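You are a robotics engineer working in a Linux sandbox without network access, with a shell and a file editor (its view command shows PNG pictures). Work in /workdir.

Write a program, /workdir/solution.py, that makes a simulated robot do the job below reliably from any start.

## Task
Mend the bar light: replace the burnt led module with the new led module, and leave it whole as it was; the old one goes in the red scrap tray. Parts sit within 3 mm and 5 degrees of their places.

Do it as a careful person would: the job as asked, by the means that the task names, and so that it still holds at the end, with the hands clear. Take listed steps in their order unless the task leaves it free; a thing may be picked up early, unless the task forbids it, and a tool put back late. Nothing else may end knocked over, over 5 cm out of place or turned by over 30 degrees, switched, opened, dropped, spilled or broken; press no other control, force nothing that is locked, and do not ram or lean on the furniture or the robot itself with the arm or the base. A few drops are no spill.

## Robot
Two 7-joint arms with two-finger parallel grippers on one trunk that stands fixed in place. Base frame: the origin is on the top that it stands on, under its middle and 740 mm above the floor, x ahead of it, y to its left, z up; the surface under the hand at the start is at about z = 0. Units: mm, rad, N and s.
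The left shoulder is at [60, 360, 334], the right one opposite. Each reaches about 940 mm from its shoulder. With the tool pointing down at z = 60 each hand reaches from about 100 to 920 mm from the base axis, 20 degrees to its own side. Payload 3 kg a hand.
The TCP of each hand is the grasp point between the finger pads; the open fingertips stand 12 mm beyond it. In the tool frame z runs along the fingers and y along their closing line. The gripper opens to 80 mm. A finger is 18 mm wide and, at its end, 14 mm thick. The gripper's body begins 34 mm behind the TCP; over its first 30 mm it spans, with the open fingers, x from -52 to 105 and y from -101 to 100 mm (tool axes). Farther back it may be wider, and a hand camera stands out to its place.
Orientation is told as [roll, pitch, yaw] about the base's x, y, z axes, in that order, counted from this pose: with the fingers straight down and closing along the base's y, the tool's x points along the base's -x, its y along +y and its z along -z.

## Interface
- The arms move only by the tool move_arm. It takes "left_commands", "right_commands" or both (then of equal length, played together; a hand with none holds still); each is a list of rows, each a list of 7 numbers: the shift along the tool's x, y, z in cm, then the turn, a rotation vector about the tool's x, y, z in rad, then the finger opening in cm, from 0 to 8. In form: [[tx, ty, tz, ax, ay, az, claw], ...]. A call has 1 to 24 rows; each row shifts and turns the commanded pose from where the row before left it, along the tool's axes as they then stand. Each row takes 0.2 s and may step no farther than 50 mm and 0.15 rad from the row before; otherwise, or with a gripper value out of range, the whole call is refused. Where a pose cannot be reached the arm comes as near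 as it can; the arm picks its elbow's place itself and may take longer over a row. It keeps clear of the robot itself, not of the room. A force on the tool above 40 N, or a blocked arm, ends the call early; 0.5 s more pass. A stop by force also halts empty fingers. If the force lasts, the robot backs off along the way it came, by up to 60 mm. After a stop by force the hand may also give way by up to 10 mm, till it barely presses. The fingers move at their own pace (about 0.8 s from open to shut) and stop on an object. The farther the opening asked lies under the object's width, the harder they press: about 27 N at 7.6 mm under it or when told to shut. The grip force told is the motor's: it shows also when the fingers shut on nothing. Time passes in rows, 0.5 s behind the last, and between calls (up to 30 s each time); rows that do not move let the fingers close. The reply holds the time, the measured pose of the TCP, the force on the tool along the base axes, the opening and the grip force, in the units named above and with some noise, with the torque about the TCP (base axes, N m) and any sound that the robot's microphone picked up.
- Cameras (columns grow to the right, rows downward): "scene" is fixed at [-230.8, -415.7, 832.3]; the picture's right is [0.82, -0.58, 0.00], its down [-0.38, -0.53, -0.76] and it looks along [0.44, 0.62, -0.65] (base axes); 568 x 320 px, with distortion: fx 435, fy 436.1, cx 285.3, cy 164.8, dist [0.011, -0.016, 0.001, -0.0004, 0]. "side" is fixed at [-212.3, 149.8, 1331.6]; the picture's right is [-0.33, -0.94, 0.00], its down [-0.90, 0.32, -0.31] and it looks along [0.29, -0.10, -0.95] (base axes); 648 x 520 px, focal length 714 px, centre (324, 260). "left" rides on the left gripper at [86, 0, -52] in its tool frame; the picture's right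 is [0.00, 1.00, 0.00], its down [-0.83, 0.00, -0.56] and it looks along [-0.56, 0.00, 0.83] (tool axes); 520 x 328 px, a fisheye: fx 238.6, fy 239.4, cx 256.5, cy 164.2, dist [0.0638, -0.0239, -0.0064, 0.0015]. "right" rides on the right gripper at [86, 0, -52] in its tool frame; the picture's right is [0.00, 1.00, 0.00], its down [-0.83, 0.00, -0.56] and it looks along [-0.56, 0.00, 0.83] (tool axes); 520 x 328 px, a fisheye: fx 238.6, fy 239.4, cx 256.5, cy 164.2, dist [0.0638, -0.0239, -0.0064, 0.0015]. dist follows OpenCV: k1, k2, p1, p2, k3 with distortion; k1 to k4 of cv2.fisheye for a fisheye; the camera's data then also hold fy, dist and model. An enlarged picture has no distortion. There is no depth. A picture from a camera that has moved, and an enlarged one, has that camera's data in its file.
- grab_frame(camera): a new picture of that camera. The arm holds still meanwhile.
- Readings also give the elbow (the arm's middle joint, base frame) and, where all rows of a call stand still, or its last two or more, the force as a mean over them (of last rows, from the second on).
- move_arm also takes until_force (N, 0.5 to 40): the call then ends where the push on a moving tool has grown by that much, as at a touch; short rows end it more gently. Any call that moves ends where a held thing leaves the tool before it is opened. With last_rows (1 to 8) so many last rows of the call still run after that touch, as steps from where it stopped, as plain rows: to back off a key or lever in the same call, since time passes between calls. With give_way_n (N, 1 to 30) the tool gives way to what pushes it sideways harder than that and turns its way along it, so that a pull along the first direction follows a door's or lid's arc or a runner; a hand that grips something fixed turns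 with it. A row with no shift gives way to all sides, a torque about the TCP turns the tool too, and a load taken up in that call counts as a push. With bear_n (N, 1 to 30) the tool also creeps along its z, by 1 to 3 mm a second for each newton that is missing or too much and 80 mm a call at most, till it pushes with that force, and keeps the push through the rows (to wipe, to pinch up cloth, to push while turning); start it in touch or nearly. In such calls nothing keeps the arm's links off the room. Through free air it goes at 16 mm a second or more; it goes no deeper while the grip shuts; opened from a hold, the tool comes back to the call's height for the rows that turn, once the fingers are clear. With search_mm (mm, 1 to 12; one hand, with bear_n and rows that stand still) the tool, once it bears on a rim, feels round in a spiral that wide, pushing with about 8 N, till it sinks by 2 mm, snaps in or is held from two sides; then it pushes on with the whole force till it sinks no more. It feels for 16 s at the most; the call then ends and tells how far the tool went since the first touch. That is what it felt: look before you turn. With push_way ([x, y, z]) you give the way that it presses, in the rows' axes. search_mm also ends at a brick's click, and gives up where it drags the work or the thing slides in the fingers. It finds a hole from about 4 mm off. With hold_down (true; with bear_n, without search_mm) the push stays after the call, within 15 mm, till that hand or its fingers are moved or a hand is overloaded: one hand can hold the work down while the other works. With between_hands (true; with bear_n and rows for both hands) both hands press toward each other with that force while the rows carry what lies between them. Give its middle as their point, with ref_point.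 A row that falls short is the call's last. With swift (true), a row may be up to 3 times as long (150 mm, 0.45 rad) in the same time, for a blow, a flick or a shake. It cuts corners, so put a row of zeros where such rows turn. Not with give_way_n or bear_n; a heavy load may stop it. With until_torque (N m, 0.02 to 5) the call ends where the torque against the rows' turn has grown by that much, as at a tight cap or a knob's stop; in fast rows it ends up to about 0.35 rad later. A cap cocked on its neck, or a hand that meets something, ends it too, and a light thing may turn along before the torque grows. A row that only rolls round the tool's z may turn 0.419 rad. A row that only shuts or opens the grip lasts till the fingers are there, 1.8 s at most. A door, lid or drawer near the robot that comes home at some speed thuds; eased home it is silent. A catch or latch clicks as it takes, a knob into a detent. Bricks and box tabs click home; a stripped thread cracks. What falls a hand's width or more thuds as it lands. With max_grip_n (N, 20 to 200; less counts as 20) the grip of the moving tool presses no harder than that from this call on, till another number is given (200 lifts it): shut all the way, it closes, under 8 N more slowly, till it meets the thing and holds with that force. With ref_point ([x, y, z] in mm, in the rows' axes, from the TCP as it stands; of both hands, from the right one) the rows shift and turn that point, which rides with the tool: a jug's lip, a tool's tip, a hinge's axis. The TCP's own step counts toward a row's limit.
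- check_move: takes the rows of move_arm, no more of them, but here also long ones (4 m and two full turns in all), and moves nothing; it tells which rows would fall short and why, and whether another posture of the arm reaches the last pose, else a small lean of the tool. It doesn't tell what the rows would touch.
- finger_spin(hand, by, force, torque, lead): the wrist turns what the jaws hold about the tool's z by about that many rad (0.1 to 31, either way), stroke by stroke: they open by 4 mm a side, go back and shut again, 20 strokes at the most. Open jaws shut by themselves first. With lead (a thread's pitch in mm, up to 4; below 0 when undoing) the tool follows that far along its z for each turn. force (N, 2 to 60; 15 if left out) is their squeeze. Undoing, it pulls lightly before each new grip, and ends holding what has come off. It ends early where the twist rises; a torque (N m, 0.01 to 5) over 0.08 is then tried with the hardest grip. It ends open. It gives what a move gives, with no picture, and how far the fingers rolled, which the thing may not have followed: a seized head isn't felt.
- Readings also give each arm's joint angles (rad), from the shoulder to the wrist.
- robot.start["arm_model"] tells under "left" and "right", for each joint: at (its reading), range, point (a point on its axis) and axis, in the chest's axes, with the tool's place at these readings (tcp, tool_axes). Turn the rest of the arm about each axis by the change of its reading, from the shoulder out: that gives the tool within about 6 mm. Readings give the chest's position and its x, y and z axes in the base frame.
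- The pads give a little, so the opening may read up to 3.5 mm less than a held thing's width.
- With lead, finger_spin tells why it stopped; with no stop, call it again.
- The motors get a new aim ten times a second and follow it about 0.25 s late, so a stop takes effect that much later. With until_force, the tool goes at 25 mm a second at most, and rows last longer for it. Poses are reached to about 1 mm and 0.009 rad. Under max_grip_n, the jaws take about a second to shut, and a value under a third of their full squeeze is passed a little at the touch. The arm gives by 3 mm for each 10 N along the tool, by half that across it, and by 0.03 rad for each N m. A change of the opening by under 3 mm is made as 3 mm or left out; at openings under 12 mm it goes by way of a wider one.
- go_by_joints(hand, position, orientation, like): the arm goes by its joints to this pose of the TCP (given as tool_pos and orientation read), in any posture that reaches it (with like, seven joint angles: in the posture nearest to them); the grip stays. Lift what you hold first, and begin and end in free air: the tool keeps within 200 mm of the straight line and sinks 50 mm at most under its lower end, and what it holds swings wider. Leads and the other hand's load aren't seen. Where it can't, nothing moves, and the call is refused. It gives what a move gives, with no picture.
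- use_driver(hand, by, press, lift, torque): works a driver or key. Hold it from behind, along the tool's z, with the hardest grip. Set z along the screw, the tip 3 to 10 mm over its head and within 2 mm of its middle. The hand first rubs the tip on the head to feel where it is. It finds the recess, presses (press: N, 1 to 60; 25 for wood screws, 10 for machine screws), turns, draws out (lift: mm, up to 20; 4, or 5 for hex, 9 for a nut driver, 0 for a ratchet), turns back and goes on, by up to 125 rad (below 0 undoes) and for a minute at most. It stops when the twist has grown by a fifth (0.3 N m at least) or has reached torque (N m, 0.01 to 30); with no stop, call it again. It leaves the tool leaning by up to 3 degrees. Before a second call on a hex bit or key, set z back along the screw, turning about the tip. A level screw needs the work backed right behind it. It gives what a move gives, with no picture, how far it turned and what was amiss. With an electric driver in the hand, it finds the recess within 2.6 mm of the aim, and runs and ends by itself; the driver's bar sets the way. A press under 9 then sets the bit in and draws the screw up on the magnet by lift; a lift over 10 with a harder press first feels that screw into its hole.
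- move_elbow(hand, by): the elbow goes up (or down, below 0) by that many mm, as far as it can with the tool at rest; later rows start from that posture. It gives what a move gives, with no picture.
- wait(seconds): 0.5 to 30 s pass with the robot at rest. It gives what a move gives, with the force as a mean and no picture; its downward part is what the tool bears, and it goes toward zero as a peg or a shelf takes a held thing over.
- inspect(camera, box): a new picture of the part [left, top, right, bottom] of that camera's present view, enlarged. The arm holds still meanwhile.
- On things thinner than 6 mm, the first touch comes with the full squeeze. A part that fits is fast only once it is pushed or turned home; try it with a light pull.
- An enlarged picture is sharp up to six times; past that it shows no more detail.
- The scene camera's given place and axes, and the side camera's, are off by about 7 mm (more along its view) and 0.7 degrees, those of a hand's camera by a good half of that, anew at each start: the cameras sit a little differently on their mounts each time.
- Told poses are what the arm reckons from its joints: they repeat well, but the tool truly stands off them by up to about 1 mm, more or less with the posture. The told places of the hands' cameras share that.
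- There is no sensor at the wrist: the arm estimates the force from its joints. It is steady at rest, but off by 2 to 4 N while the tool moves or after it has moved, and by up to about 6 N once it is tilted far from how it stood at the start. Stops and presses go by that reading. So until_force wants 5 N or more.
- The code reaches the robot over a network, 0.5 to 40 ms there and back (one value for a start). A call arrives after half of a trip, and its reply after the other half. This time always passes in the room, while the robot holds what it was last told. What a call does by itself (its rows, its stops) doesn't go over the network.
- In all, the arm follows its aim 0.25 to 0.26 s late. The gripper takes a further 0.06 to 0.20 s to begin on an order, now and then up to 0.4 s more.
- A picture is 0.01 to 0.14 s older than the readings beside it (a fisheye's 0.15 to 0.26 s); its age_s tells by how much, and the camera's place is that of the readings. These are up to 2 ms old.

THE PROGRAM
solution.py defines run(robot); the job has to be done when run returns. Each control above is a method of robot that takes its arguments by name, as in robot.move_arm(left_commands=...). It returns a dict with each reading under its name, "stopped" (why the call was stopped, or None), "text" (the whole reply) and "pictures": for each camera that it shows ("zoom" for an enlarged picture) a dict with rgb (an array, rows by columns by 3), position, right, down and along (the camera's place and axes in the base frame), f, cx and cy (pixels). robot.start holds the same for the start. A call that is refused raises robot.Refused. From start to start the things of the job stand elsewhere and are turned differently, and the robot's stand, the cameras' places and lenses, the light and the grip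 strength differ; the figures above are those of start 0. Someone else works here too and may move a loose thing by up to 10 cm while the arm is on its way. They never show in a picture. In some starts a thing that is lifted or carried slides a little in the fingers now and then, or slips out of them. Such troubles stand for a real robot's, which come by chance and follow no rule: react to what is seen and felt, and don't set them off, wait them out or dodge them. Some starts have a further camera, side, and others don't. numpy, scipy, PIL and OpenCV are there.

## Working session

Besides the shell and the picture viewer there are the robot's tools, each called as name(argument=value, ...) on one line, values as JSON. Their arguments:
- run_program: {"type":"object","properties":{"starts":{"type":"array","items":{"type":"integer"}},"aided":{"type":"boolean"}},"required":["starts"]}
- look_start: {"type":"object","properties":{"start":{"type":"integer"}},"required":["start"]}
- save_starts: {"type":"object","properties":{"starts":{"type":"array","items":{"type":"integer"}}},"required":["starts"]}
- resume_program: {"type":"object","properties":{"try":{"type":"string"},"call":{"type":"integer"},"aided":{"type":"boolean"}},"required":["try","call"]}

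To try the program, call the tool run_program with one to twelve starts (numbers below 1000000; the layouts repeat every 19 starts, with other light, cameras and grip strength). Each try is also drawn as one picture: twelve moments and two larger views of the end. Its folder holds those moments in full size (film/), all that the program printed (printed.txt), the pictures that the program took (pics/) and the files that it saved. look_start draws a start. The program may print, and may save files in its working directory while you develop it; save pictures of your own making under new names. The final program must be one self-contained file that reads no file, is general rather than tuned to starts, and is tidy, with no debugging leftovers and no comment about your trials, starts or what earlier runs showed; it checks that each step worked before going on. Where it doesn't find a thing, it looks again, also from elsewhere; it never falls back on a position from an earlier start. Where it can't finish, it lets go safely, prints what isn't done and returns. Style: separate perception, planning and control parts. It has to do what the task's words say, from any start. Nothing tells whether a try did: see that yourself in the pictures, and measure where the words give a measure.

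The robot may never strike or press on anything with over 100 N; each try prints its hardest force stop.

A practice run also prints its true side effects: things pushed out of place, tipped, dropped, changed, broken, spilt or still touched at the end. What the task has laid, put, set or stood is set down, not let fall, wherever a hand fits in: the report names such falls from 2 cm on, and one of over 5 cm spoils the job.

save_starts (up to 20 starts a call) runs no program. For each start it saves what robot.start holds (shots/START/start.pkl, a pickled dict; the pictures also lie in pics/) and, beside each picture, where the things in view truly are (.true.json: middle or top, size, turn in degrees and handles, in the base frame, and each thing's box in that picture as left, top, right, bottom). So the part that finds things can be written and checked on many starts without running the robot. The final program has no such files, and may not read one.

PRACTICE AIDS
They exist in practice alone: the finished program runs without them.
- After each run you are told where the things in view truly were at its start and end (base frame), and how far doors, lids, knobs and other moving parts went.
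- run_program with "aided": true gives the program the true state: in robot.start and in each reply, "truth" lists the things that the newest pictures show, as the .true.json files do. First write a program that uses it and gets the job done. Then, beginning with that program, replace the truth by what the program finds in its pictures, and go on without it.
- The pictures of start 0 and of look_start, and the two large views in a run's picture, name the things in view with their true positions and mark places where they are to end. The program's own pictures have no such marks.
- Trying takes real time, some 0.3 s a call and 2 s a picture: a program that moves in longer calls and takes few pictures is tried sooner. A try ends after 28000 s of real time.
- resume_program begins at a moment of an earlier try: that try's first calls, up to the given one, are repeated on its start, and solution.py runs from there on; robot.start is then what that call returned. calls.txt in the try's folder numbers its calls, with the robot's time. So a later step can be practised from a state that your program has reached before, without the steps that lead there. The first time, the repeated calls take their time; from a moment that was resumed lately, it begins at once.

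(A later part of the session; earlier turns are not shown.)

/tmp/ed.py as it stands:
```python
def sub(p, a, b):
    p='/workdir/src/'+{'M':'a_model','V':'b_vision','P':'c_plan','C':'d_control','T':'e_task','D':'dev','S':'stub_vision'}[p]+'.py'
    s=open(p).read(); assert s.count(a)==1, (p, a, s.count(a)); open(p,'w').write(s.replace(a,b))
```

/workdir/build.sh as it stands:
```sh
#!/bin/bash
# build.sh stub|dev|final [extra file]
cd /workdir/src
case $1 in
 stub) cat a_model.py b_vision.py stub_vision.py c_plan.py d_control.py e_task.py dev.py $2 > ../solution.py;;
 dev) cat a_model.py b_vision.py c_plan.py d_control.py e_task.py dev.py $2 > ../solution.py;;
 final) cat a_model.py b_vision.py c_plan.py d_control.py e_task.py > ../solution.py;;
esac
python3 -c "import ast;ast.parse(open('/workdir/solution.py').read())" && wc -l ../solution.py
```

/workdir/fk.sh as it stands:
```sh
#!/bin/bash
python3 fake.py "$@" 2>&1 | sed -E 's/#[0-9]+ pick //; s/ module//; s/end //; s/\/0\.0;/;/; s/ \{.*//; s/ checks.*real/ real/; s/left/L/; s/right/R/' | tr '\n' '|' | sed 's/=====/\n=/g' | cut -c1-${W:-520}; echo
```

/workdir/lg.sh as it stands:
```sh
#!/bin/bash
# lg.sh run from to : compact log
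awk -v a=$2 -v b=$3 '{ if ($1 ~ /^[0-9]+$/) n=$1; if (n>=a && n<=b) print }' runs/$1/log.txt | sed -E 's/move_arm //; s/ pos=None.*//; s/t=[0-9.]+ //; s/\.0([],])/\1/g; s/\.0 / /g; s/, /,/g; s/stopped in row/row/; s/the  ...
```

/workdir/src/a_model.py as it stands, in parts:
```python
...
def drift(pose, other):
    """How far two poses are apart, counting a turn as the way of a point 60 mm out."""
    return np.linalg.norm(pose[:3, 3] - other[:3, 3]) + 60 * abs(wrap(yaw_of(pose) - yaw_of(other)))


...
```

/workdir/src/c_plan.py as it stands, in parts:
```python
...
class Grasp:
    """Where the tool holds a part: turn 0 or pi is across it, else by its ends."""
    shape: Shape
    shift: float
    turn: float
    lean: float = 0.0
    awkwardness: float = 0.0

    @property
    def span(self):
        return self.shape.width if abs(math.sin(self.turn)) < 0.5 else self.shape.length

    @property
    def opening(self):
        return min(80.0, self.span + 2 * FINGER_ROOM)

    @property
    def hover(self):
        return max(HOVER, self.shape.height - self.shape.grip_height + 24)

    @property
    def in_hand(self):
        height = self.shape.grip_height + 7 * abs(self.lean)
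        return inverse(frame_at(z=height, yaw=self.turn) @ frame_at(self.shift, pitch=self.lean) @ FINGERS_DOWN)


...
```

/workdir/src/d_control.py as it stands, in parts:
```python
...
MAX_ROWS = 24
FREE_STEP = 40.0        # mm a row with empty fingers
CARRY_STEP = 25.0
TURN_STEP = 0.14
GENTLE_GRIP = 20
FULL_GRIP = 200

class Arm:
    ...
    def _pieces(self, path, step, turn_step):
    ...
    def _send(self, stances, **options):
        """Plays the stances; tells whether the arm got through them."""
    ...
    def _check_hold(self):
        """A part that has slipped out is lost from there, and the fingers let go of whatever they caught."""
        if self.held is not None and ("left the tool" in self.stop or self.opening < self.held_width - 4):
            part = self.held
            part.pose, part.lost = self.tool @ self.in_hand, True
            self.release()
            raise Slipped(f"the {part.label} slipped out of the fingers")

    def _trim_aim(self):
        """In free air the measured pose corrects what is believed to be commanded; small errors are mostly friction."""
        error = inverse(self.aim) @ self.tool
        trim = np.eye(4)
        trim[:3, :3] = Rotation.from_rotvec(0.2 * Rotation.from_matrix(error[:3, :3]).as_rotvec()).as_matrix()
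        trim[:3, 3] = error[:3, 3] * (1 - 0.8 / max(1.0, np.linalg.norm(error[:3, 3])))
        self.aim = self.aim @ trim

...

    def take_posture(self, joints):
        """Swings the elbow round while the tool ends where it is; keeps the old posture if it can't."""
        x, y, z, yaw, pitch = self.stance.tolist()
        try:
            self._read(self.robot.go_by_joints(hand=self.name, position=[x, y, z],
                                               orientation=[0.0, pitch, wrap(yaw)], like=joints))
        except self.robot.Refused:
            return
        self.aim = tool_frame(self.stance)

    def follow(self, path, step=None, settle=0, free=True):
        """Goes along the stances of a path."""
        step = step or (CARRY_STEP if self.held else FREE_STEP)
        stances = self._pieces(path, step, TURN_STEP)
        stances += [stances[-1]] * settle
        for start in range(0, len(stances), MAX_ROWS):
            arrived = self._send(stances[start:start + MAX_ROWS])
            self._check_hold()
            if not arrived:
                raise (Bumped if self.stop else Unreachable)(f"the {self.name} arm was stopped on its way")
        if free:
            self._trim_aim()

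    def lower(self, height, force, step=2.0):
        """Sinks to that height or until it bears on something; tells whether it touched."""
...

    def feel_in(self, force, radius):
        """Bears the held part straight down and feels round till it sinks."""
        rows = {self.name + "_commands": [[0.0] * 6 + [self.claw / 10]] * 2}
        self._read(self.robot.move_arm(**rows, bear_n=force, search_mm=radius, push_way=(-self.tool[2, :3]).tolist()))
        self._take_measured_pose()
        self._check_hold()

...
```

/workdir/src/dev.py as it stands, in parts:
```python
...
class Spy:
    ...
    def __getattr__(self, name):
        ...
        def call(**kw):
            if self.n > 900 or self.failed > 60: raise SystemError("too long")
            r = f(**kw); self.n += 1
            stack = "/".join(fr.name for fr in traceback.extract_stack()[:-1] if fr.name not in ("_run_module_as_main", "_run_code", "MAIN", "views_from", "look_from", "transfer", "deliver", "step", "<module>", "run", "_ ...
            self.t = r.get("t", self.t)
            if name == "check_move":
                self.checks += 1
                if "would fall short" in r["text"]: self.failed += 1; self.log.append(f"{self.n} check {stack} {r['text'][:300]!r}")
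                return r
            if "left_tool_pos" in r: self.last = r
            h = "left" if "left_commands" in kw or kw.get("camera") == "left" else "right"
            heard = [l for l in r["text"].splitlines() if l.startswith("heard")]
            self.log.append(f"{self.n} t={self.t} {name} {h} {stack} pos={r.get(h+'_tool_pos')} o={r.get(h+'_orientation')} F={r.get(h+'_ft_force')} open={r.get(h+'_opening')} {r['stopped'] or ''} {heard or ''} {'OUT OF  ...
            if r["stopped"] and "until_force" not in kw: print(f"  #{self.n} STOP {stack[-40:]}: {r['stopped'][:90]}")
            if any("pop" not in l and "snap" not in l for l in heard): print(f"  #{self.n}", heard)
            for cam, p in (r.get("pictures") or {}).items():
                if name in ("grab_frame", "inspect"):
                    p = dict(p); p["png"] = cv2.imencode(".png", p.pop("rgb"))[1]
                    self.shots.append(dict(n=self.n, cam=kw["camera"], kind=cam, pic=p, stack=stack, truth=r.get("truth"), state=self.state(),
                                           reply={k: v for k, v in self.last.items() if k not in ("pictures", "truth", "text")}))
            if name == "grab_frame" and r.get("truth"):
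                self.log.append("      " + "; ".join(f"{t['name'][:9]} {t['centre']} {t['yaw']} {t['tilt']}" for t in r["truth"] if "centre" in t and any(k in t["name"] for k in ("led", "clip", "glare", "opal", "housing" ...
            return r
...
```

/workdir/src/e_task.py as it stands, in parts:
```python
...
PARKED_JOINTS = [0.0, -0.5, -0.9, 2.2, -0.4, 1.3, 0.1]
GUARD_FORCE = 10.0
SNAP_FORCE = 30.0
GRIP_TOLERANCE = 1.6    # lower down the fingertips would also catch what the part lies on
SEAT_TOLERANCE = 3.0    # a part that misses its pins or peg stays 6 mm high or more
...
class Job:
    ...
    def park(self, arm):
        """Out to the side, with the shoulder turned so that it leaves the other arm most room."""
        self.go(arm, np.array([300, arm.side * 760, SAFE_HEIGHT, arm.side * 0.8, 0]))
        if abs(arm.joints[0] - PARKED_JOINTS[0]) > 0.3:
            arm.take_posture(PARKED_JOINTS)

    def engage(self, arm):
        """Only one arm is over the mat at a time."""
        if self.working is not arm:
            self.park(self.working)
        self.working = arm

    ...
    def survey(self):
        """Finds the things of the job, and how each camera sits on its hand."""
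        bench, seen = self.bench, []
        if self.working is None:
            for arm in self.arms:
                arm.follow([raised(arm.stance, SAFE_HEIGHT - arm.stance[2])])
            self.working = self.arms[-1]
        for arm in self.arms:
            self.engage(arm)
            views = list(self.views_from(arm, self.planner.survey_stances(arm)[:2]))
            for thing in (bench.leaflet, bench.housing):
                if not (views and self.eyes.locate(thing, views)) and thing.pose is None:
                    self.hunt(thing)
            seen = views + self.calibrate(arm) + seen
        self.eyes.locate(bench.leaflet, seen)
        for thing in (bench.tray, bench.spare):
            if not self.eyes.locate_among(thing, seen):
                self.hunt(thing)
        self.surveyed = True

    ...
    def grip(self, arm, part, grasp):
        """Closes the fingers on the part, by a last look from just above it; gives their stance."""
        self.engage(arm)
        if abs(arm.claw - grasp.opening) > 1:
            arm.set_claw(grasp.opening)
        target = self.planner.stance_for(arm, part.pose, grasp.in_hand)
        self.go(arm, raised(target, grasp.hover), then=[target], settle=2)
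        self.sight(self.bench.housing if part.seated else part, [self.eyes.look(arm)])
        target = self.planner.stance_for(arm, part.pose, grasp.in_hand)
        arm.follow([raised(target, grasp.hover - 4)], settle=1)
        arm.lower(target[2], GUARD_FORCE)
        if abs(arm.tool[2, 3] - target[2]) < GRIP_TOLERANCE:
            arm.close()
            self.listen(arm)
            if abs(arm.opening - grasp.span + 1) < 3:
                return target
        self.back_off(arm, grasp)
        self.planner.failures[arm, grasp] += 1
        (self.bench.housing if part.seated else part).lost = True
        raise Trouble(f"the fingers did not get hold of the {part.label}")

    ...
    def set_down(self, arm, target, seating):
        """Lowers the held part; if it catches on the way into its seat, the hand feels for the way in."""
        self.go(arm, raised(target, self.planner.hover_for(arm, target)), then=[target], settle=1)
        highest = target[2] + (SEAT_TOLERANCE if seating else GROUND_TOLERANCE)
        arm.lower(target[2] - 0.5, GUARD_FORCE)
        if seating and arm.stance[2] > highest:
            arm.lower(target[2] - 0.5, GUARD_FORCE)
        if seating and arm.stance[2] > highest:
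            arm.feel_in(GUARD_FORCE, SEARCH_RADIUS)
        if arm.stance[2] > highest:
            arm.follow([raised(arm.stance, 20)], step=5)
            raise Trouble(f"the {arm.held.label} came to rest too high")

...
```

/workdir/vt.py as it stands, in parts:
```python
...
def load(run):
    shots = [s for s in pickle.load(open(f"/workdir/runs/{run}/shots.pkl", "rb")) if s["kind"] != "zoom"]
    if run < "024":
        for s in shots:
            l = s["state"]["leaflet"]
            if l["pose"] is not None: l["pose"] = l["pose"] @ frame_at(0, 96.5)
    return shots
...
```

```bash
cd /workdir && grep -A14 -E "^96 " runs/032_start25/log.txt | cut -c1-330; echo; grep -A8 -E "^102 " runs/032_start53/log.txt | cut -c1-300; echo;  grep -A4 -E "^(58|84) " runs/032_start31/log.txt | cut -c1-300
```

```text
96 t=131.8 grab_frame right place/approach/views/look pos=None o=None F=None open=None   
      bar light [169.0, 168.0, 26.0] -136.0 0; led modul [281.0, 372.0, 17.0] -65.0 0; glare fra [169.0, 167.0, 25.0] -136.0 0; opal diff [170.0, 167.0, 36.0] -136.0 0; end clip [306.0, 72.0, 32.0] 180.0 1; end clip [233.0, 96.0, 8.0] 120.0 0; red scrap [225.0, -39.0, 15.0] 137.0 0; module re [281.0, 372.0, 6.0] 25.0 0
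98 t=132.9 move_arm right place/set_down/go/follow pos=[308.5, 72.2, 37.6] o=[0.002, -0.016, 0.004] F=[-1.9, -3.1, -2.3] open=43.7   
      trim [-0.5, 0.3, 0.6] [-0.002, 0.0015, -0.0028]
99 t=136.0 move_arm right place/set_down/lower pos=[308.8, 72.7, 13.5] o=[0.003, -0.014, 0.004] F=[0.4, -1.8, 3.5] open=43.7   
100 t=136.9 move_arm right place/release/set_claw pos=[308.5, 72.6, 12.7] o=[0.0, -0.012, 0.005] F=[1.5, 0.3, 0.1] open=53.7 stopped in row 1 (right hand): the force on the tool passed its limit at 40 N (the readings are from after the stop); the commanded pose is now the measured one  
101 t=138.6 move_arm right place/back_off/follow pos=[308.5, 72.2, 38.1] o=[0.0, -0.012, 0.004] F=[-0.4, -0.3, -1.4] open=59.7   
      trim [-0.5, 0.3, -0.4] [-0.0, 0.0055, -0.0028]
102 t=138.6 grab_frame right place/confirm/look pos=None o=None F=None open=None   
      bar light [169.0, 168.0, 26.0] -136.0 0; led modul [281.0, 372.0, 17.0] -65.0 0; glare fra [169.0, 167.0, 25.0] -136.0 0; opal diff [170.0, 167.0, 36.0] -136.0 0; end clip [307.0, 73.0, 8.0] 180.0 0; end clip [233.0, 96.0, 8.0] 120.0 0; red scrap [225.0, -39.0, 15.0] 137.0 0; module re [281.0, 372.0, 6.0] 25.0 0
== pick ['right', 'cover', 'g-18/0.0/-0.15']
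104 t=144.6 move_arm right pick/grip/go/follow pos=[219.0, 151.6, 89.4] o=[-0.003, -0.114, -3.019] F=[-2.0, -1.4, -1.3] open=59.7   
105 t=146.7 move_arm right pick/grip/go/follow pos=[184.4, 180.4, 70.0] o=[-0.004, -0.15, -2.354] F=[-1.1, -2.9, -1.0] open=59.7   
      trim [-0.0, -0.1, -1.0] [0.0033, -0.0, -0.0046]
106 t=146.7 grab_frame right pick/grip/look pos=None o=None F=None open=None   
```

```bash
cd /workdir && W=260 ./lg.sh 032_start53 102 108 | grep -v "^      [a-su-z]"; echo; W=330 ./lg.sh 032_start31 55 67 | grep -v trim;  W=330 ./lg.sh 032_start31 83 92 | grep -v trim; echo; W=200 ./lg.sh 032_start25 153 158 | grep -v "^      "; W=200 ./lg.sh 032_start44 28 32 | grep -v "^      "; grep -n "go_by_joints" runs/032_start44/log.txt runs/032_start25/log.txt | cut -c1-200
```

```text
103 right pick/grip/go/follow pos=[158.5,102.4,69] o=[0.002,0.002,1.393] F=[-0.8,-0.7,1.1] open=59.6   
      trim [0.2,-0.9,-1] [-0.002,0.002,-0.001]
104 grab_frame right pick/grip/look
105 right pick/grip/follow pos=[156.5,103.6,64.8] o=[0.002,0.001,1.366] F=[0.2,-1.3,0.9] open=59.6   
      trim [-0.3,0.4,-0.8] [-0.002,0.001,-0.001]
106 right pick/grip/lower pos=[157.2,103.4,32.6] o=[0.002,0.001,1.366] F=[-1.2,-0.2,1.7] open=59.6   
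107 right pick/grip/back_off/follow pos=[156.6,103,69.2] o=[0.002,0.001,1.366] F=[0.5,-0.2,0.6] open=59.6   
      trim [0.3,0.1,-1.2] [-0.002,0.001,-0.001]
== hunt ['bar light']

55 left pick/follow pos=[297,149.9,71.7] o=[0.002,-0.002,-1.536] F=[0,-0.5,-1.4] open=43.6   
56 left pick/follow pos=[297,149.7,83] o=[0.002,-0.003,-1.536] F=[1.1,-0.5,-1.4] open=43.6   
57 grab_frame left pick/look
      bar light [293,253,26] -88 0; led modul [126,129,17] -72 0; glare fra [293,253,25] -88 0; opal diff [293,253,36] -88 0; end clip [289,356,52] -88 0; end clip [297,151,77] -88 0; module re [126,129,6] 18 0; red scrap [189,-175,15] 88 0
== place ['left','aside']
59 left place/approach/views/go/follow pos=[319.5,54.2,61.1] o=[0.003,-0.004,-0.508] F=[1,0,0.9] open=0 row 8 (left hand): the held thing left the tool; 
60 left place/approach/views/go/follow/_check_hold/release/set_claw pos=[319.5,54.2,61] o=[0.003,-0.004,-0.508] F=[0.8,0,0.9] open=60.1   
== hunt ['end clip']
62 left hunt/rise/go/follow pos=[319.1,54.5,109.7] o=[0.003,-0.005,-0.508] F=[1,-1.5,-0.4] open=60.1   
64 left hunt/go/follow pos=[303,63.2,169.9] o=[0.003,0,-0.522] F=[1.9,0.3,-1.7] open=60.1   
65 grab_frame left hunt/look
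      bar light [293,253,26] -88 0; led modul [126,129,17] -72 0; glare fra [293,253,25] -88 0; opal diff [293,253,36] -88 0; end clip [289,356,52] -88 0; end clip [313,77,8] -44 0; module re [126,129,6] 18 0; red scrap [189,-175,15] 88 0
67 left hunt/tell_height/go/follow pos=[294.1,64.7,130.3] o=[-0.002,0.002,0.522] F=[1.4,-0.8,2] open=60.1   
83 grab_frame right pick/look
      bar light [294,254,26] -88 0; led modul [126,129,17] -72 0; glare fra [294,254,25] -88 0; opal diff [294,254,36] -88 0; end clip [290,357,77] -88 0; end clip [313,77,8] -44 0; module re [126,129,6] 18 0
== place ['right','aside']
85 right place/approach/views/go/follow pos=[366,324.2,39.8] o=[-0.005,-0.009,-0.002] F=[0.3,0.4,0.2] open=0 row 14 (right hand): the held thing left the tool; 
86 right place/approach/views/go/follow/_check_hold/release/set_claw pos=[366,324.4,40] o=[-0.004,-0.01,-0.002] F=[0.4,0.3,0.4] open=59.5   
== hunt ['end clip']
88 right hunt/rise/go/follow pos=[366,324,109.4] o=[0,-0.012,-0.002] F=[1.4,1,1.1] open=59.5   
90 right hunt/go/follow pos=[334.6,323.9,169.9] o=[0.002,0,-0.002] F=[3.3,1.2,-0.5] open=59.5   
91 grab_frame right hunt/look
      bar light [294,254,26] -88 0; led modul [126,129,17] -72 0; glare fra [294,254,25] -88 0; opal diff [294,254,36] -88 0; end clip [361,328,8] -175 0; end clip [313,77,8] -44 0; module re [126,129,6] 18 0

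153 grab_frame right place/confirm/look
== pick ['right','new module','g0/3.1/0.0']
155 right pick/grip/go/follow pos=[282.4,372.2,51] o=[0,-0.002,2.005] F=[0,-1,-0.9] open=42.2   
156 grab_frame right pick/grip/look
157 right pick/grip/follow pos=[283.3,372.6,46.8] o=[0,-0.004,2.014] F=[-0.9,-1.6,-1] open=42.2   
158 right pick/grip/lower pos=[283,373.1,25.7] o=[0,-0.004,2.014] F=[0,-2,-1.2] open=42.2   
29 left survey/go/follow pos=[330.2,330.1,299.2] o=[-0.002,-0.002,-2.101] F=[0.2,-0.2,-1.2] open=80   
30 grab_frame left survey/look
32 left survey/go/follow pos=[229.7,59.8,299.2] o=[0,0.003,-1.599] F=[-0.8,0.6,-0.6] open=80   
runs/032_start44/log.txt:7:5 t=7.6 go_by_joints right survey/engage/park/take_posture pos=[557.6, 48.1, 400.1] o=[0.0, 0.0, 0.001] F=[-0.3, -0.1, 2.1] open=80.0   
runs/032_start44/log.txt:35:27 t=36.6 go_by_joints right survey/engage/park/take_posture pos=[300.0, -760.4, 399.6] o=[-0.004, -0.002, -0.805] F=[0.0, 0.0, 2.0] open=80.0   
runs/032_start25/log.txt:7:5 t=5.9 go_by_joints right survey/engage/park/take_posture pos=[485.6, 2.3, 400.1] o=[0.0, -0.002, -0.003] F=[0.6, -0.5, -0.7] open=80.0   
runs/032_start25/log.txt:35:27 t=36.4 go_by_joints right survey/engage/park/take_posture pos=[299.8, -759.3, 400.3] o=[0.0, -0.004, -0.803] F=[0.1, -1.4, -0.2] open=80.0   
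```

```bash
cd /workdir && python3 - <<'EOF'
import pickle,numpy as np
for r in ("032_start25","032_start44"):
    S=pickle.load(open(f"runs/{r}/shots.pkl","rb"))
    for s in S:
        if s["n"]>58 and s["n"]<160: print(r,s["n"],s["cam"],np.round(s["reply"]["right_tool_pos"]),np.round(s["reply"]["right_joint angles"],2),s["reply"]["right_elbow"],np.round(s["reply"]["left_joint angles"],2) if s["n"]<62 else "")
EOF
```

```text
032_start25 61 right [160. 156.  70.] [ 0.98  0.44  0.36  2.29 -0.35  0.46  0.86] [150.0, -173.0, 585.9] [-0.16 -0.41 -0.76  2.2  -0.3   1.26  0.01]
032_start25 65 right [96. 96. 83.] [ 0.38  0.5   0.99  2.48 -0.87  0.55 -1.81] [211.0, -225.0, 590.0] 
032_start25 73 right [96. 97. 83.] [ 0.39  0.5   0.99  2.47 -0.86  0.56 -1.8 ] [211.9, -222.8, 588.8] 
032_start25 76 right [234.  94.  39.] [ 0.6   0.5   0.5   2.38 -0.65  0.37 -0.43] [216.1, -205.0, 576.0] 
032_start25 82 right [234.  94.  38.] [ 0.61  0.5   0.5   2.38 -0.65  0.39 -0.43] [213.9, -204.0, 574.9] 
032_start25 85 right [244. 240.  83.] [ 0.95  0.63  0.34  1.9  -0.33  0.66  0.72] [182.8, -142.0, 543.9] 
032_start25 93 right [244. 240.  83.] [ 0.94  0.63  0.34  1.9  -0.32  0.67  0.7 ] [183.9, -141.8, 543.2] 
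032_start25 96 right [308.  72.  38.] [ 0.9   0.45  0.13  2.38 -0.22  0.31  1.21] [183.9, -189.0, 582.9] 
032_start25 102 right [308.  72.  38.] [ 0.89  0.45  0.13  2.37 -0.21  0.32  1.2 ] [185.0, -189.1, 582.9] 
032_start25 106 right [184. 180.  70.] [ 0.43  0.79  0.91  2.05 -0.74  0.85 -2.13] [270.0, -191.9, 520.1] 
032_start25 113 right [182. 179.  82.] [ 0.41  0.76  0.93  2.06 -0.72  0.86 -2.13] [266.1, -197.0, 528.2] 
032_start25 116 right [ 333. -268.   43.] [-0.84  0.27  0.93  2.88 -0.89  0.36 -2.7 ] [198.1, -415.0, 625.0] 
032_start25 122 right [ 333. -268.   55.] [-0.96  0.21  1.09  2.91 -0.73  0.36 -2.82] [177.8, -401.9, 635.0] 
032_start25 125 right [191. 161. 130.] [-0.92 -0.47  2.26  2.24  0.58  0.68 -1.96] [-3.9, -170.9, 593.0] 
032_start25 129 right [171. 168.  55.] [-0.96 -0.67  2.38  2.18  0.84  0.61  0.03] [-31.9, -128.1, 544.0] 
032_start25 136 right [170. 167.  55.] [-1.   -0.64  2.42  2.19  0.79  0.59  0.06] [-23.0, -128.9, 549.9] 
032_start25 139 right [226. -38.  43.] [-1.14 -0.34  2.46  2.73  0.98  0.26 -0.43] [38.0, -187.1, 610.0] 
032_start25 144 right [192. -72. 170.] [ 0.36 -0.58  0.96  2.93  0.75  0.73 -0.16] [-90.0, -345.2, 624.1] 
032_start25 147 right [225. -40.  43.] [ 0.51  0.27  0.41  2.77 -0.72  0.17  0.8 ] [180.9, -255.0, 618.7] 
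032_start25 153 right [224. -40.  44.] [ 0.51  0.26  0.41  2.77 -0.71  0.16  0.8 ] [180.1, -254.9, 618.8] 
032_start25 156 right [282. 372.  51.] [ 0.9   1.19  0.64  1.09 -0.68  1.06 -0.46] [220.0, -81.1, 391.0] 
032_start44 61 right [158. 157.  69.] [ 0.98  0.45  0.37  2.28 -0.36  0.46  0.86] [150.0, -172.1, 585.9] [-0.15 -0.42 -0.77  2.2  -0.3   1.27  0.01]
032_start44 65 right [94. 96. 84.] [ 0.4   0.48  0.98  2.48 -0.85  0.54 -1.82] [207.1, -222.9, 592.2] 
032_start44 73 right [95. 97. 84.] [ 0.41  0.49  0.97  2.47 -0.85  0.55 -1.82] [206.9, -221.9, 590.9] 
032_start44 76 right [233.  96.  40.] [ 0.63  0.5   0.49  2.38 -0.64  0.39 -0.43] [210.9, -202.0, 577.1] 
032_start44 82 right [234.  95.  39.] [ 0.64  0.5   0.48  2.37 -0.64  0.39 -0.42] [209.9, -202.1, 576.9] 
032_start44 85 right [243. 240.  82.] [ 0.96  0.63  0.33  1.9  -0.31  0.67  0.71] [182.0, -140.9, 543.0] 
032_start44 93 right [242. 241.  83.] [ 0.96  0.62  0.33  1.91 -0.32  0.66  0.7 ] [181.1, -141.8, 545.0] 
032_start44 96 right [305.  72.  39.] [ 0.91  0.44  0.12  2.38 -0.2   0.32  1.2 ] [181.9, -188.9, 583.8] 
032_start44 102 right [306.  72.  37.] [ 0.9   0.45  0.13  2.38 -0.2   0.32  1.19] [184.0, -187.9, 582.9] 
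032_start44 105 right [157. 154.  69.] [ 1.13  0.41  0.2   2.36 -0.55  0.29  1.04] [130.0, -172.0, 591.3] 
032_start44 112 right [157. 156.  72.] [ 1.13  0.4   0.21  2.35 -0.54  0.3   1.04] [129.1, -173.0, 592.9] 
032_start44 116 right [ 322. -247.   43.] [-1.29  0.84  1.25  2.82 -1.42  0.85 -2.1 ] [205.9, -579.9, 526.1] 
032_start44 122 right [ 323. -248.   55.] [-0.89  0.2   1.09  2.93 -0.62  0.33 -2.6 ] [179.9, -390.9, 636.0] 
032_start44 125 right [188. 157. 130.] [-1.15 -0.36  2.49  2.27  0.38  0.61 -1.56] [35.1, -183.0, 606.8] 
032_start44 129 right [168. 170.  55.] [-0.94 -0.69  2.36  2.17  0.86  0.62  0.01] [-38.0, -128.0, 541.0] 
032_start44 136 right [168. 169.  55.] [-0.99 -0.65  2.42  2.19  0.8   0.59  0.04] [-25.2, -129.1, 548.9] 
032_start44 139 right [226. -38.  43.] [-1.11 -0.35  2.44  2.73  0.99  0.26 -0.44] [34.1, -185.9, 609.0] 
032_start44 145 right [223. -39.  42.] [-1.01 -0.39  2.36  2.72  1.09  0.3  -0.51] [17.1, -182.0, 604.1] 
```

```bash
cd /workdir && python3 - <<'EOF'
import pickle,numpy as np,glob,re
E=[];S2=[]
for f in sorted(glob.glob("runs/032*/log.txt")):
    L=open(f).read().split("\n")
    for a,b in zip(L,L[1:]):
        m=re.match(r"\s+trim (\[.*?\]) (\[.*\])",b)
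        if m:
            e=eval(m[1]); r=eval(m[2]); E.append((*e,*r))
            if np.linalg.norm(e)>2: print(f[5:17],a[:110],b.strip())
E=np.array(E); print(len(E),E.std(0).round(4),np.percentile(np.linalg.norm(E[:,:3],axis=1),[50,90,99]))
for f in sorted(glob.glob("runs/03[12]*/shots.pkl")):
    S=pickle.load(open(f,"rb"))
    print(f[5:17]," ".join("%s%d:%.1f"%(s["cam"][0],s["n"],s["reply"][s["cam"]+"_joint angles"][2]) for s in S if abs(s["reply"][s["cam"]+"_joint angles"][2])>1.6 and s["n"]>40))
EOF
```

```text
032_start25/ 254 t=342.1 move_arm right leave/park/go/follow pos=[302.1, -759.4, 400.1] o=[0.003, 0.004, -0.801] F=[0.0, -0 trim [-1.0, 1.9, -0.1] [-0.003, 0.004, 0.001]
032_start31/ 26 t=32.6 move_arm right survey/engage/park/go/follow pos=[299.3, -760.1, 402.7] o=[0.0, 0.0, -0.8] F=[-0.1, 1 trim [0.4, -0.6, -2.7] [0.0, 0.0, -0.0]
032_start31/ 143 t=188.2 move_arm left pick/grip/go/follow pos=[223.9, 35.3, 41.5] o=[0.002, -0.007, -1.56] F=[1.1, -0.4, 2 trim [-1.2, 1.8, -2.5] [-0.002, -0.007, -0.0011]
032_start31/ 163 t=214.8 move_arm left pick/grip/engage/park/go/follow pos=[297.3, 760.1, 400.3] o=[-0.003, 0.006, 0.801] F trim [1.8, 2.0, -0.3] [0.003, 0.006, -0.001]
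032_start31/ 258 t=333.1 move_arm right leave/park/go/follow pos=[298.7, -759.6, 401.9] o=[0.0, 0.007, -0.803] F=[0.1, 1.3, trim [1.2, -0.7, -1.9] [-0.0, 0.007, 0.003]
032_start39/ 72 t=102.1 move_arm right pick/grip/go/follow pos=[87.8, -37.5, 81.3] o=[0.0, -0.002, 2.359] F=[0.1, -0.4, 0.2 trim [2.2, -0.8, 1.7] [0.0, -0.002, 0.0013]
032_start39/ 140 t=205.6 move_arm left pick/grip/engage/park/go/follow pos=[298.1, 759.8, 399.0] o=[0.004, 0.002, 0.803] F= trim [1.5, 1.2, 1.0] [-0.004, 0.002, -0.003]
032_start48/ 68 t=88.5 move_arm left pick/grip/engage/park/go/follow pos=[300.5, 760.2, 396.7] o=[-0.002, 0.008, 0.801] F=[ trim [-0.5, -0.2, 3.3] [0.002, 0.008, -0.001]
032_start48/ 145 t=197.2 move_arm right pick/grip/go/follow pos=[105.3, 211.2, 52.5] o=[0.002, -0.124, 2.219] F=[2.2, -1.1, trim [-1.3, 2.6, -0.5] [-0.0025, -0.004, -0.0042]
032_start52/ 69 t=92.6 move_arm left pick/grip/engage/park/go/follow pos=[301.1, 760.9, 396.9] o=[0.003, 0.004, 0.798] F=[2 trim [-1.4, -0.2, 3.1] [-0.003, 0.004, 0.002]
032_start52/ 208 t=293.2 move_arm right pick/grip/engage/park/go/follow pos=[299.2, -761.0, 397.7] o=[0.0, 0.003, -0.799] F trim [-0.2, -1.3, 2.3] [0.0, 0.003, -0.001]
032_start52/ 213 t=304.0 move_arm left pick/grip/go/follow pos=[333.4, -287.1, 34.4] o=[-0.002, 0.005, -1.307] F=[-0.1, -1. trim [1.2, 3.4, 4.6] [0.002, 0.005, -0.006]
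032_start52/ 241 t=346.2 move_arm right pick/grip/go/follow pos=[270.0, 348.3, 41.1] o=[0.0, 0.004, 2.615] F=[-0.8, -1.3, - trim [-0.3, -0.2, -2.1] [-0.0, 0.004, 0.0012]
032_start53/ 183 t=265.7 move_arm left pick/grip/engage/park/go/follow pos=[301.8, 761.0, 398.7] o=[0.002, 0.004, 0.798] F= trim [-2.0, -0.6, 1.3] [-0.002, 0.004, 0.002]
600 [0.4253 0.4852 0.6443 0.0025 0.0026 0.0025] [0.678233   1.23733526 2.7956223 ]
031_start21/ 
031_start24/ 
031_start25/ 
031_start26/ 
031_start31/ 
031_start36/ 
031_start38/ 
031_start41/ 
031_start47/ 
031_start56/ 
032_start25/ r125:2.3 r129:2.4 r136:2.4 r139:2.5
032_start31/ 
032_start39/ l170:-2.2 l177:-2.2
032_start44/ r125:2.5 r129:2.4 r136:2.4 r139:2.4 r145:2.4
032_start48/ 
032_start50/ 
032_start52/ 
032_start53/ 
```

```bash
cd /workdir && python3 - <<'EOF'
exec(open('/tmp/ed.py').read())
sub('C','''        """Goes along the stances of a path."""
        step = step or (CARRY_STEP if self.held else FREE_STEP)
        stances = self._pieces(path, step, TURN_STEP)
        stances += [stances[-1]] * settle
        for start in range(0, len(stances), MAX_ROWS):
            arrived = self._send(stances[start:start + MAX_ROWS])
            self._check_hold()
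            if not arrived:
                raise (Bumped if self.stop else Unreachable)(f"the {self.name} arm was stopped on its way")
        if free:
            self._trim_aim()
''','''        """Goes along the stances of a path; a long one has a halt before its end, to take up the drift."""
        step = step or (CARRY_STEP if self.held else FREE_STEP)
        stances = self._pieces(path, step, TURN_STEP)
        halt = len(stances) - 4 if math.dist(self.stance[:3], path[-1][:3]) > LONG_WAY else 0
        for leg in (stances[:halt], stances[halt:] + stances[-1:] * settle):
            for start in range(0, len(leg), MAX_ROWS):
                arrived = self._send(leg[start:start + MAX_ROWS])
                self._check_hold()
                if not arrived:
                    raise (Bumped if self.stop else Unreachable)(f"the {self.name} arm was stopped on its way")
            if leg and free:
                self._trim_aim()
''')
sub('C','''TURN_STEP = 0.14
''','''TURN_STEP = 0.14
LONG_WAY = 400.0
''')
sub('C','''    def take_posture(self, joints):''','''    @property
    def contorted(self):
        """With the upper arm turned over, the arm can't reach across the mat."""
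        return abs(self.joints[2]) > 1.8

    def take_posture(self, joints):''')
sub('T','''        self.engage(arm)
        if abs(arm.claw - grasp.opening) > 1:''','''        self.engage(arm)
        if arm.contorted:
            self.park(arm)
        if abs(arm.claw - grasp.opening) > 1:''')
sub('T','''        if abs(arm.joints[0] - PARKED_JOINTS[0]) > 0.3:''','''        if abs(arm.joints[0] - PARKED_JOINTS[0]) > 0.3 or arm.contorted:''')
sub('T','''        arm.lower(target[2], GUARD_FORCE)
        if abs(arm.tool[2, 3] - target[2]) < GRIP_TOLERANCE:
''','''        if not arm.lower(target[2], GUARD_FORCE):
            arm.true_up()
        if abs(arm.tool[2, 3] - target[2]) < GRIP_TOLERANCE:
''')
sub('T','''GRIP_TOLERANCE = 1.6 ''','''GRIP_TOLERANCE = 1.8 ''')
sub('C','''    def feel_in(self''','''    def true_up(self):
        """Corrects the tool's height if it has stopped off its stance."""
        if abs(self.tool[2, 3] - self.stance[2]) > 1.1:
            self._trim_aim()
            self._send([self.stance] * 2)

    def feel_in(self''')
sub('T','''        arm.lower(target[2] - 0.5, GUARD_FORCE)
        if seating and arm.stance[2] > highest:
            arm.lower(target[2] - 0.5''','''        arm.lower(target[2] + (-0.5 if seating else 0.7), GUARD_FORCE)
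        if seating and arm.stance[2] > highest:
            arm.lower(target[2] - 0.5''')
sub('D',"self.failed > 60","self.failed > 150")
EOF
./build.sh dev; W=300 ./fk.sh 0 6
```

```text
2135 ../solution.py

= 0|L clip g0/0.0; aside|R clip g0/0.0; aside|R cover g-18/3.1; aside|slot 0|L burnt g0/0.0; scrap|R new g0/3.1; seat|R cover g-18/3.1; seat|L clip g0/0.0; seat|R clip g0/0.0; seat|UNDONE: []|calls 242 real 5 cpu 6|
= 6|R clip g0/0.0; aside|R clip g0/0.0; aside|R cover g-18/0.0/-0.15; aside|slot 0|R burnt g0/3.1; scrap|R new g0/3.1; seat|R cover g-18/0.0/-0.15; seat|R clip g0/0.0; seat|R clip g0/0.0; seat|UNDONE: []|calls 237 real 12 cpu 18|
```

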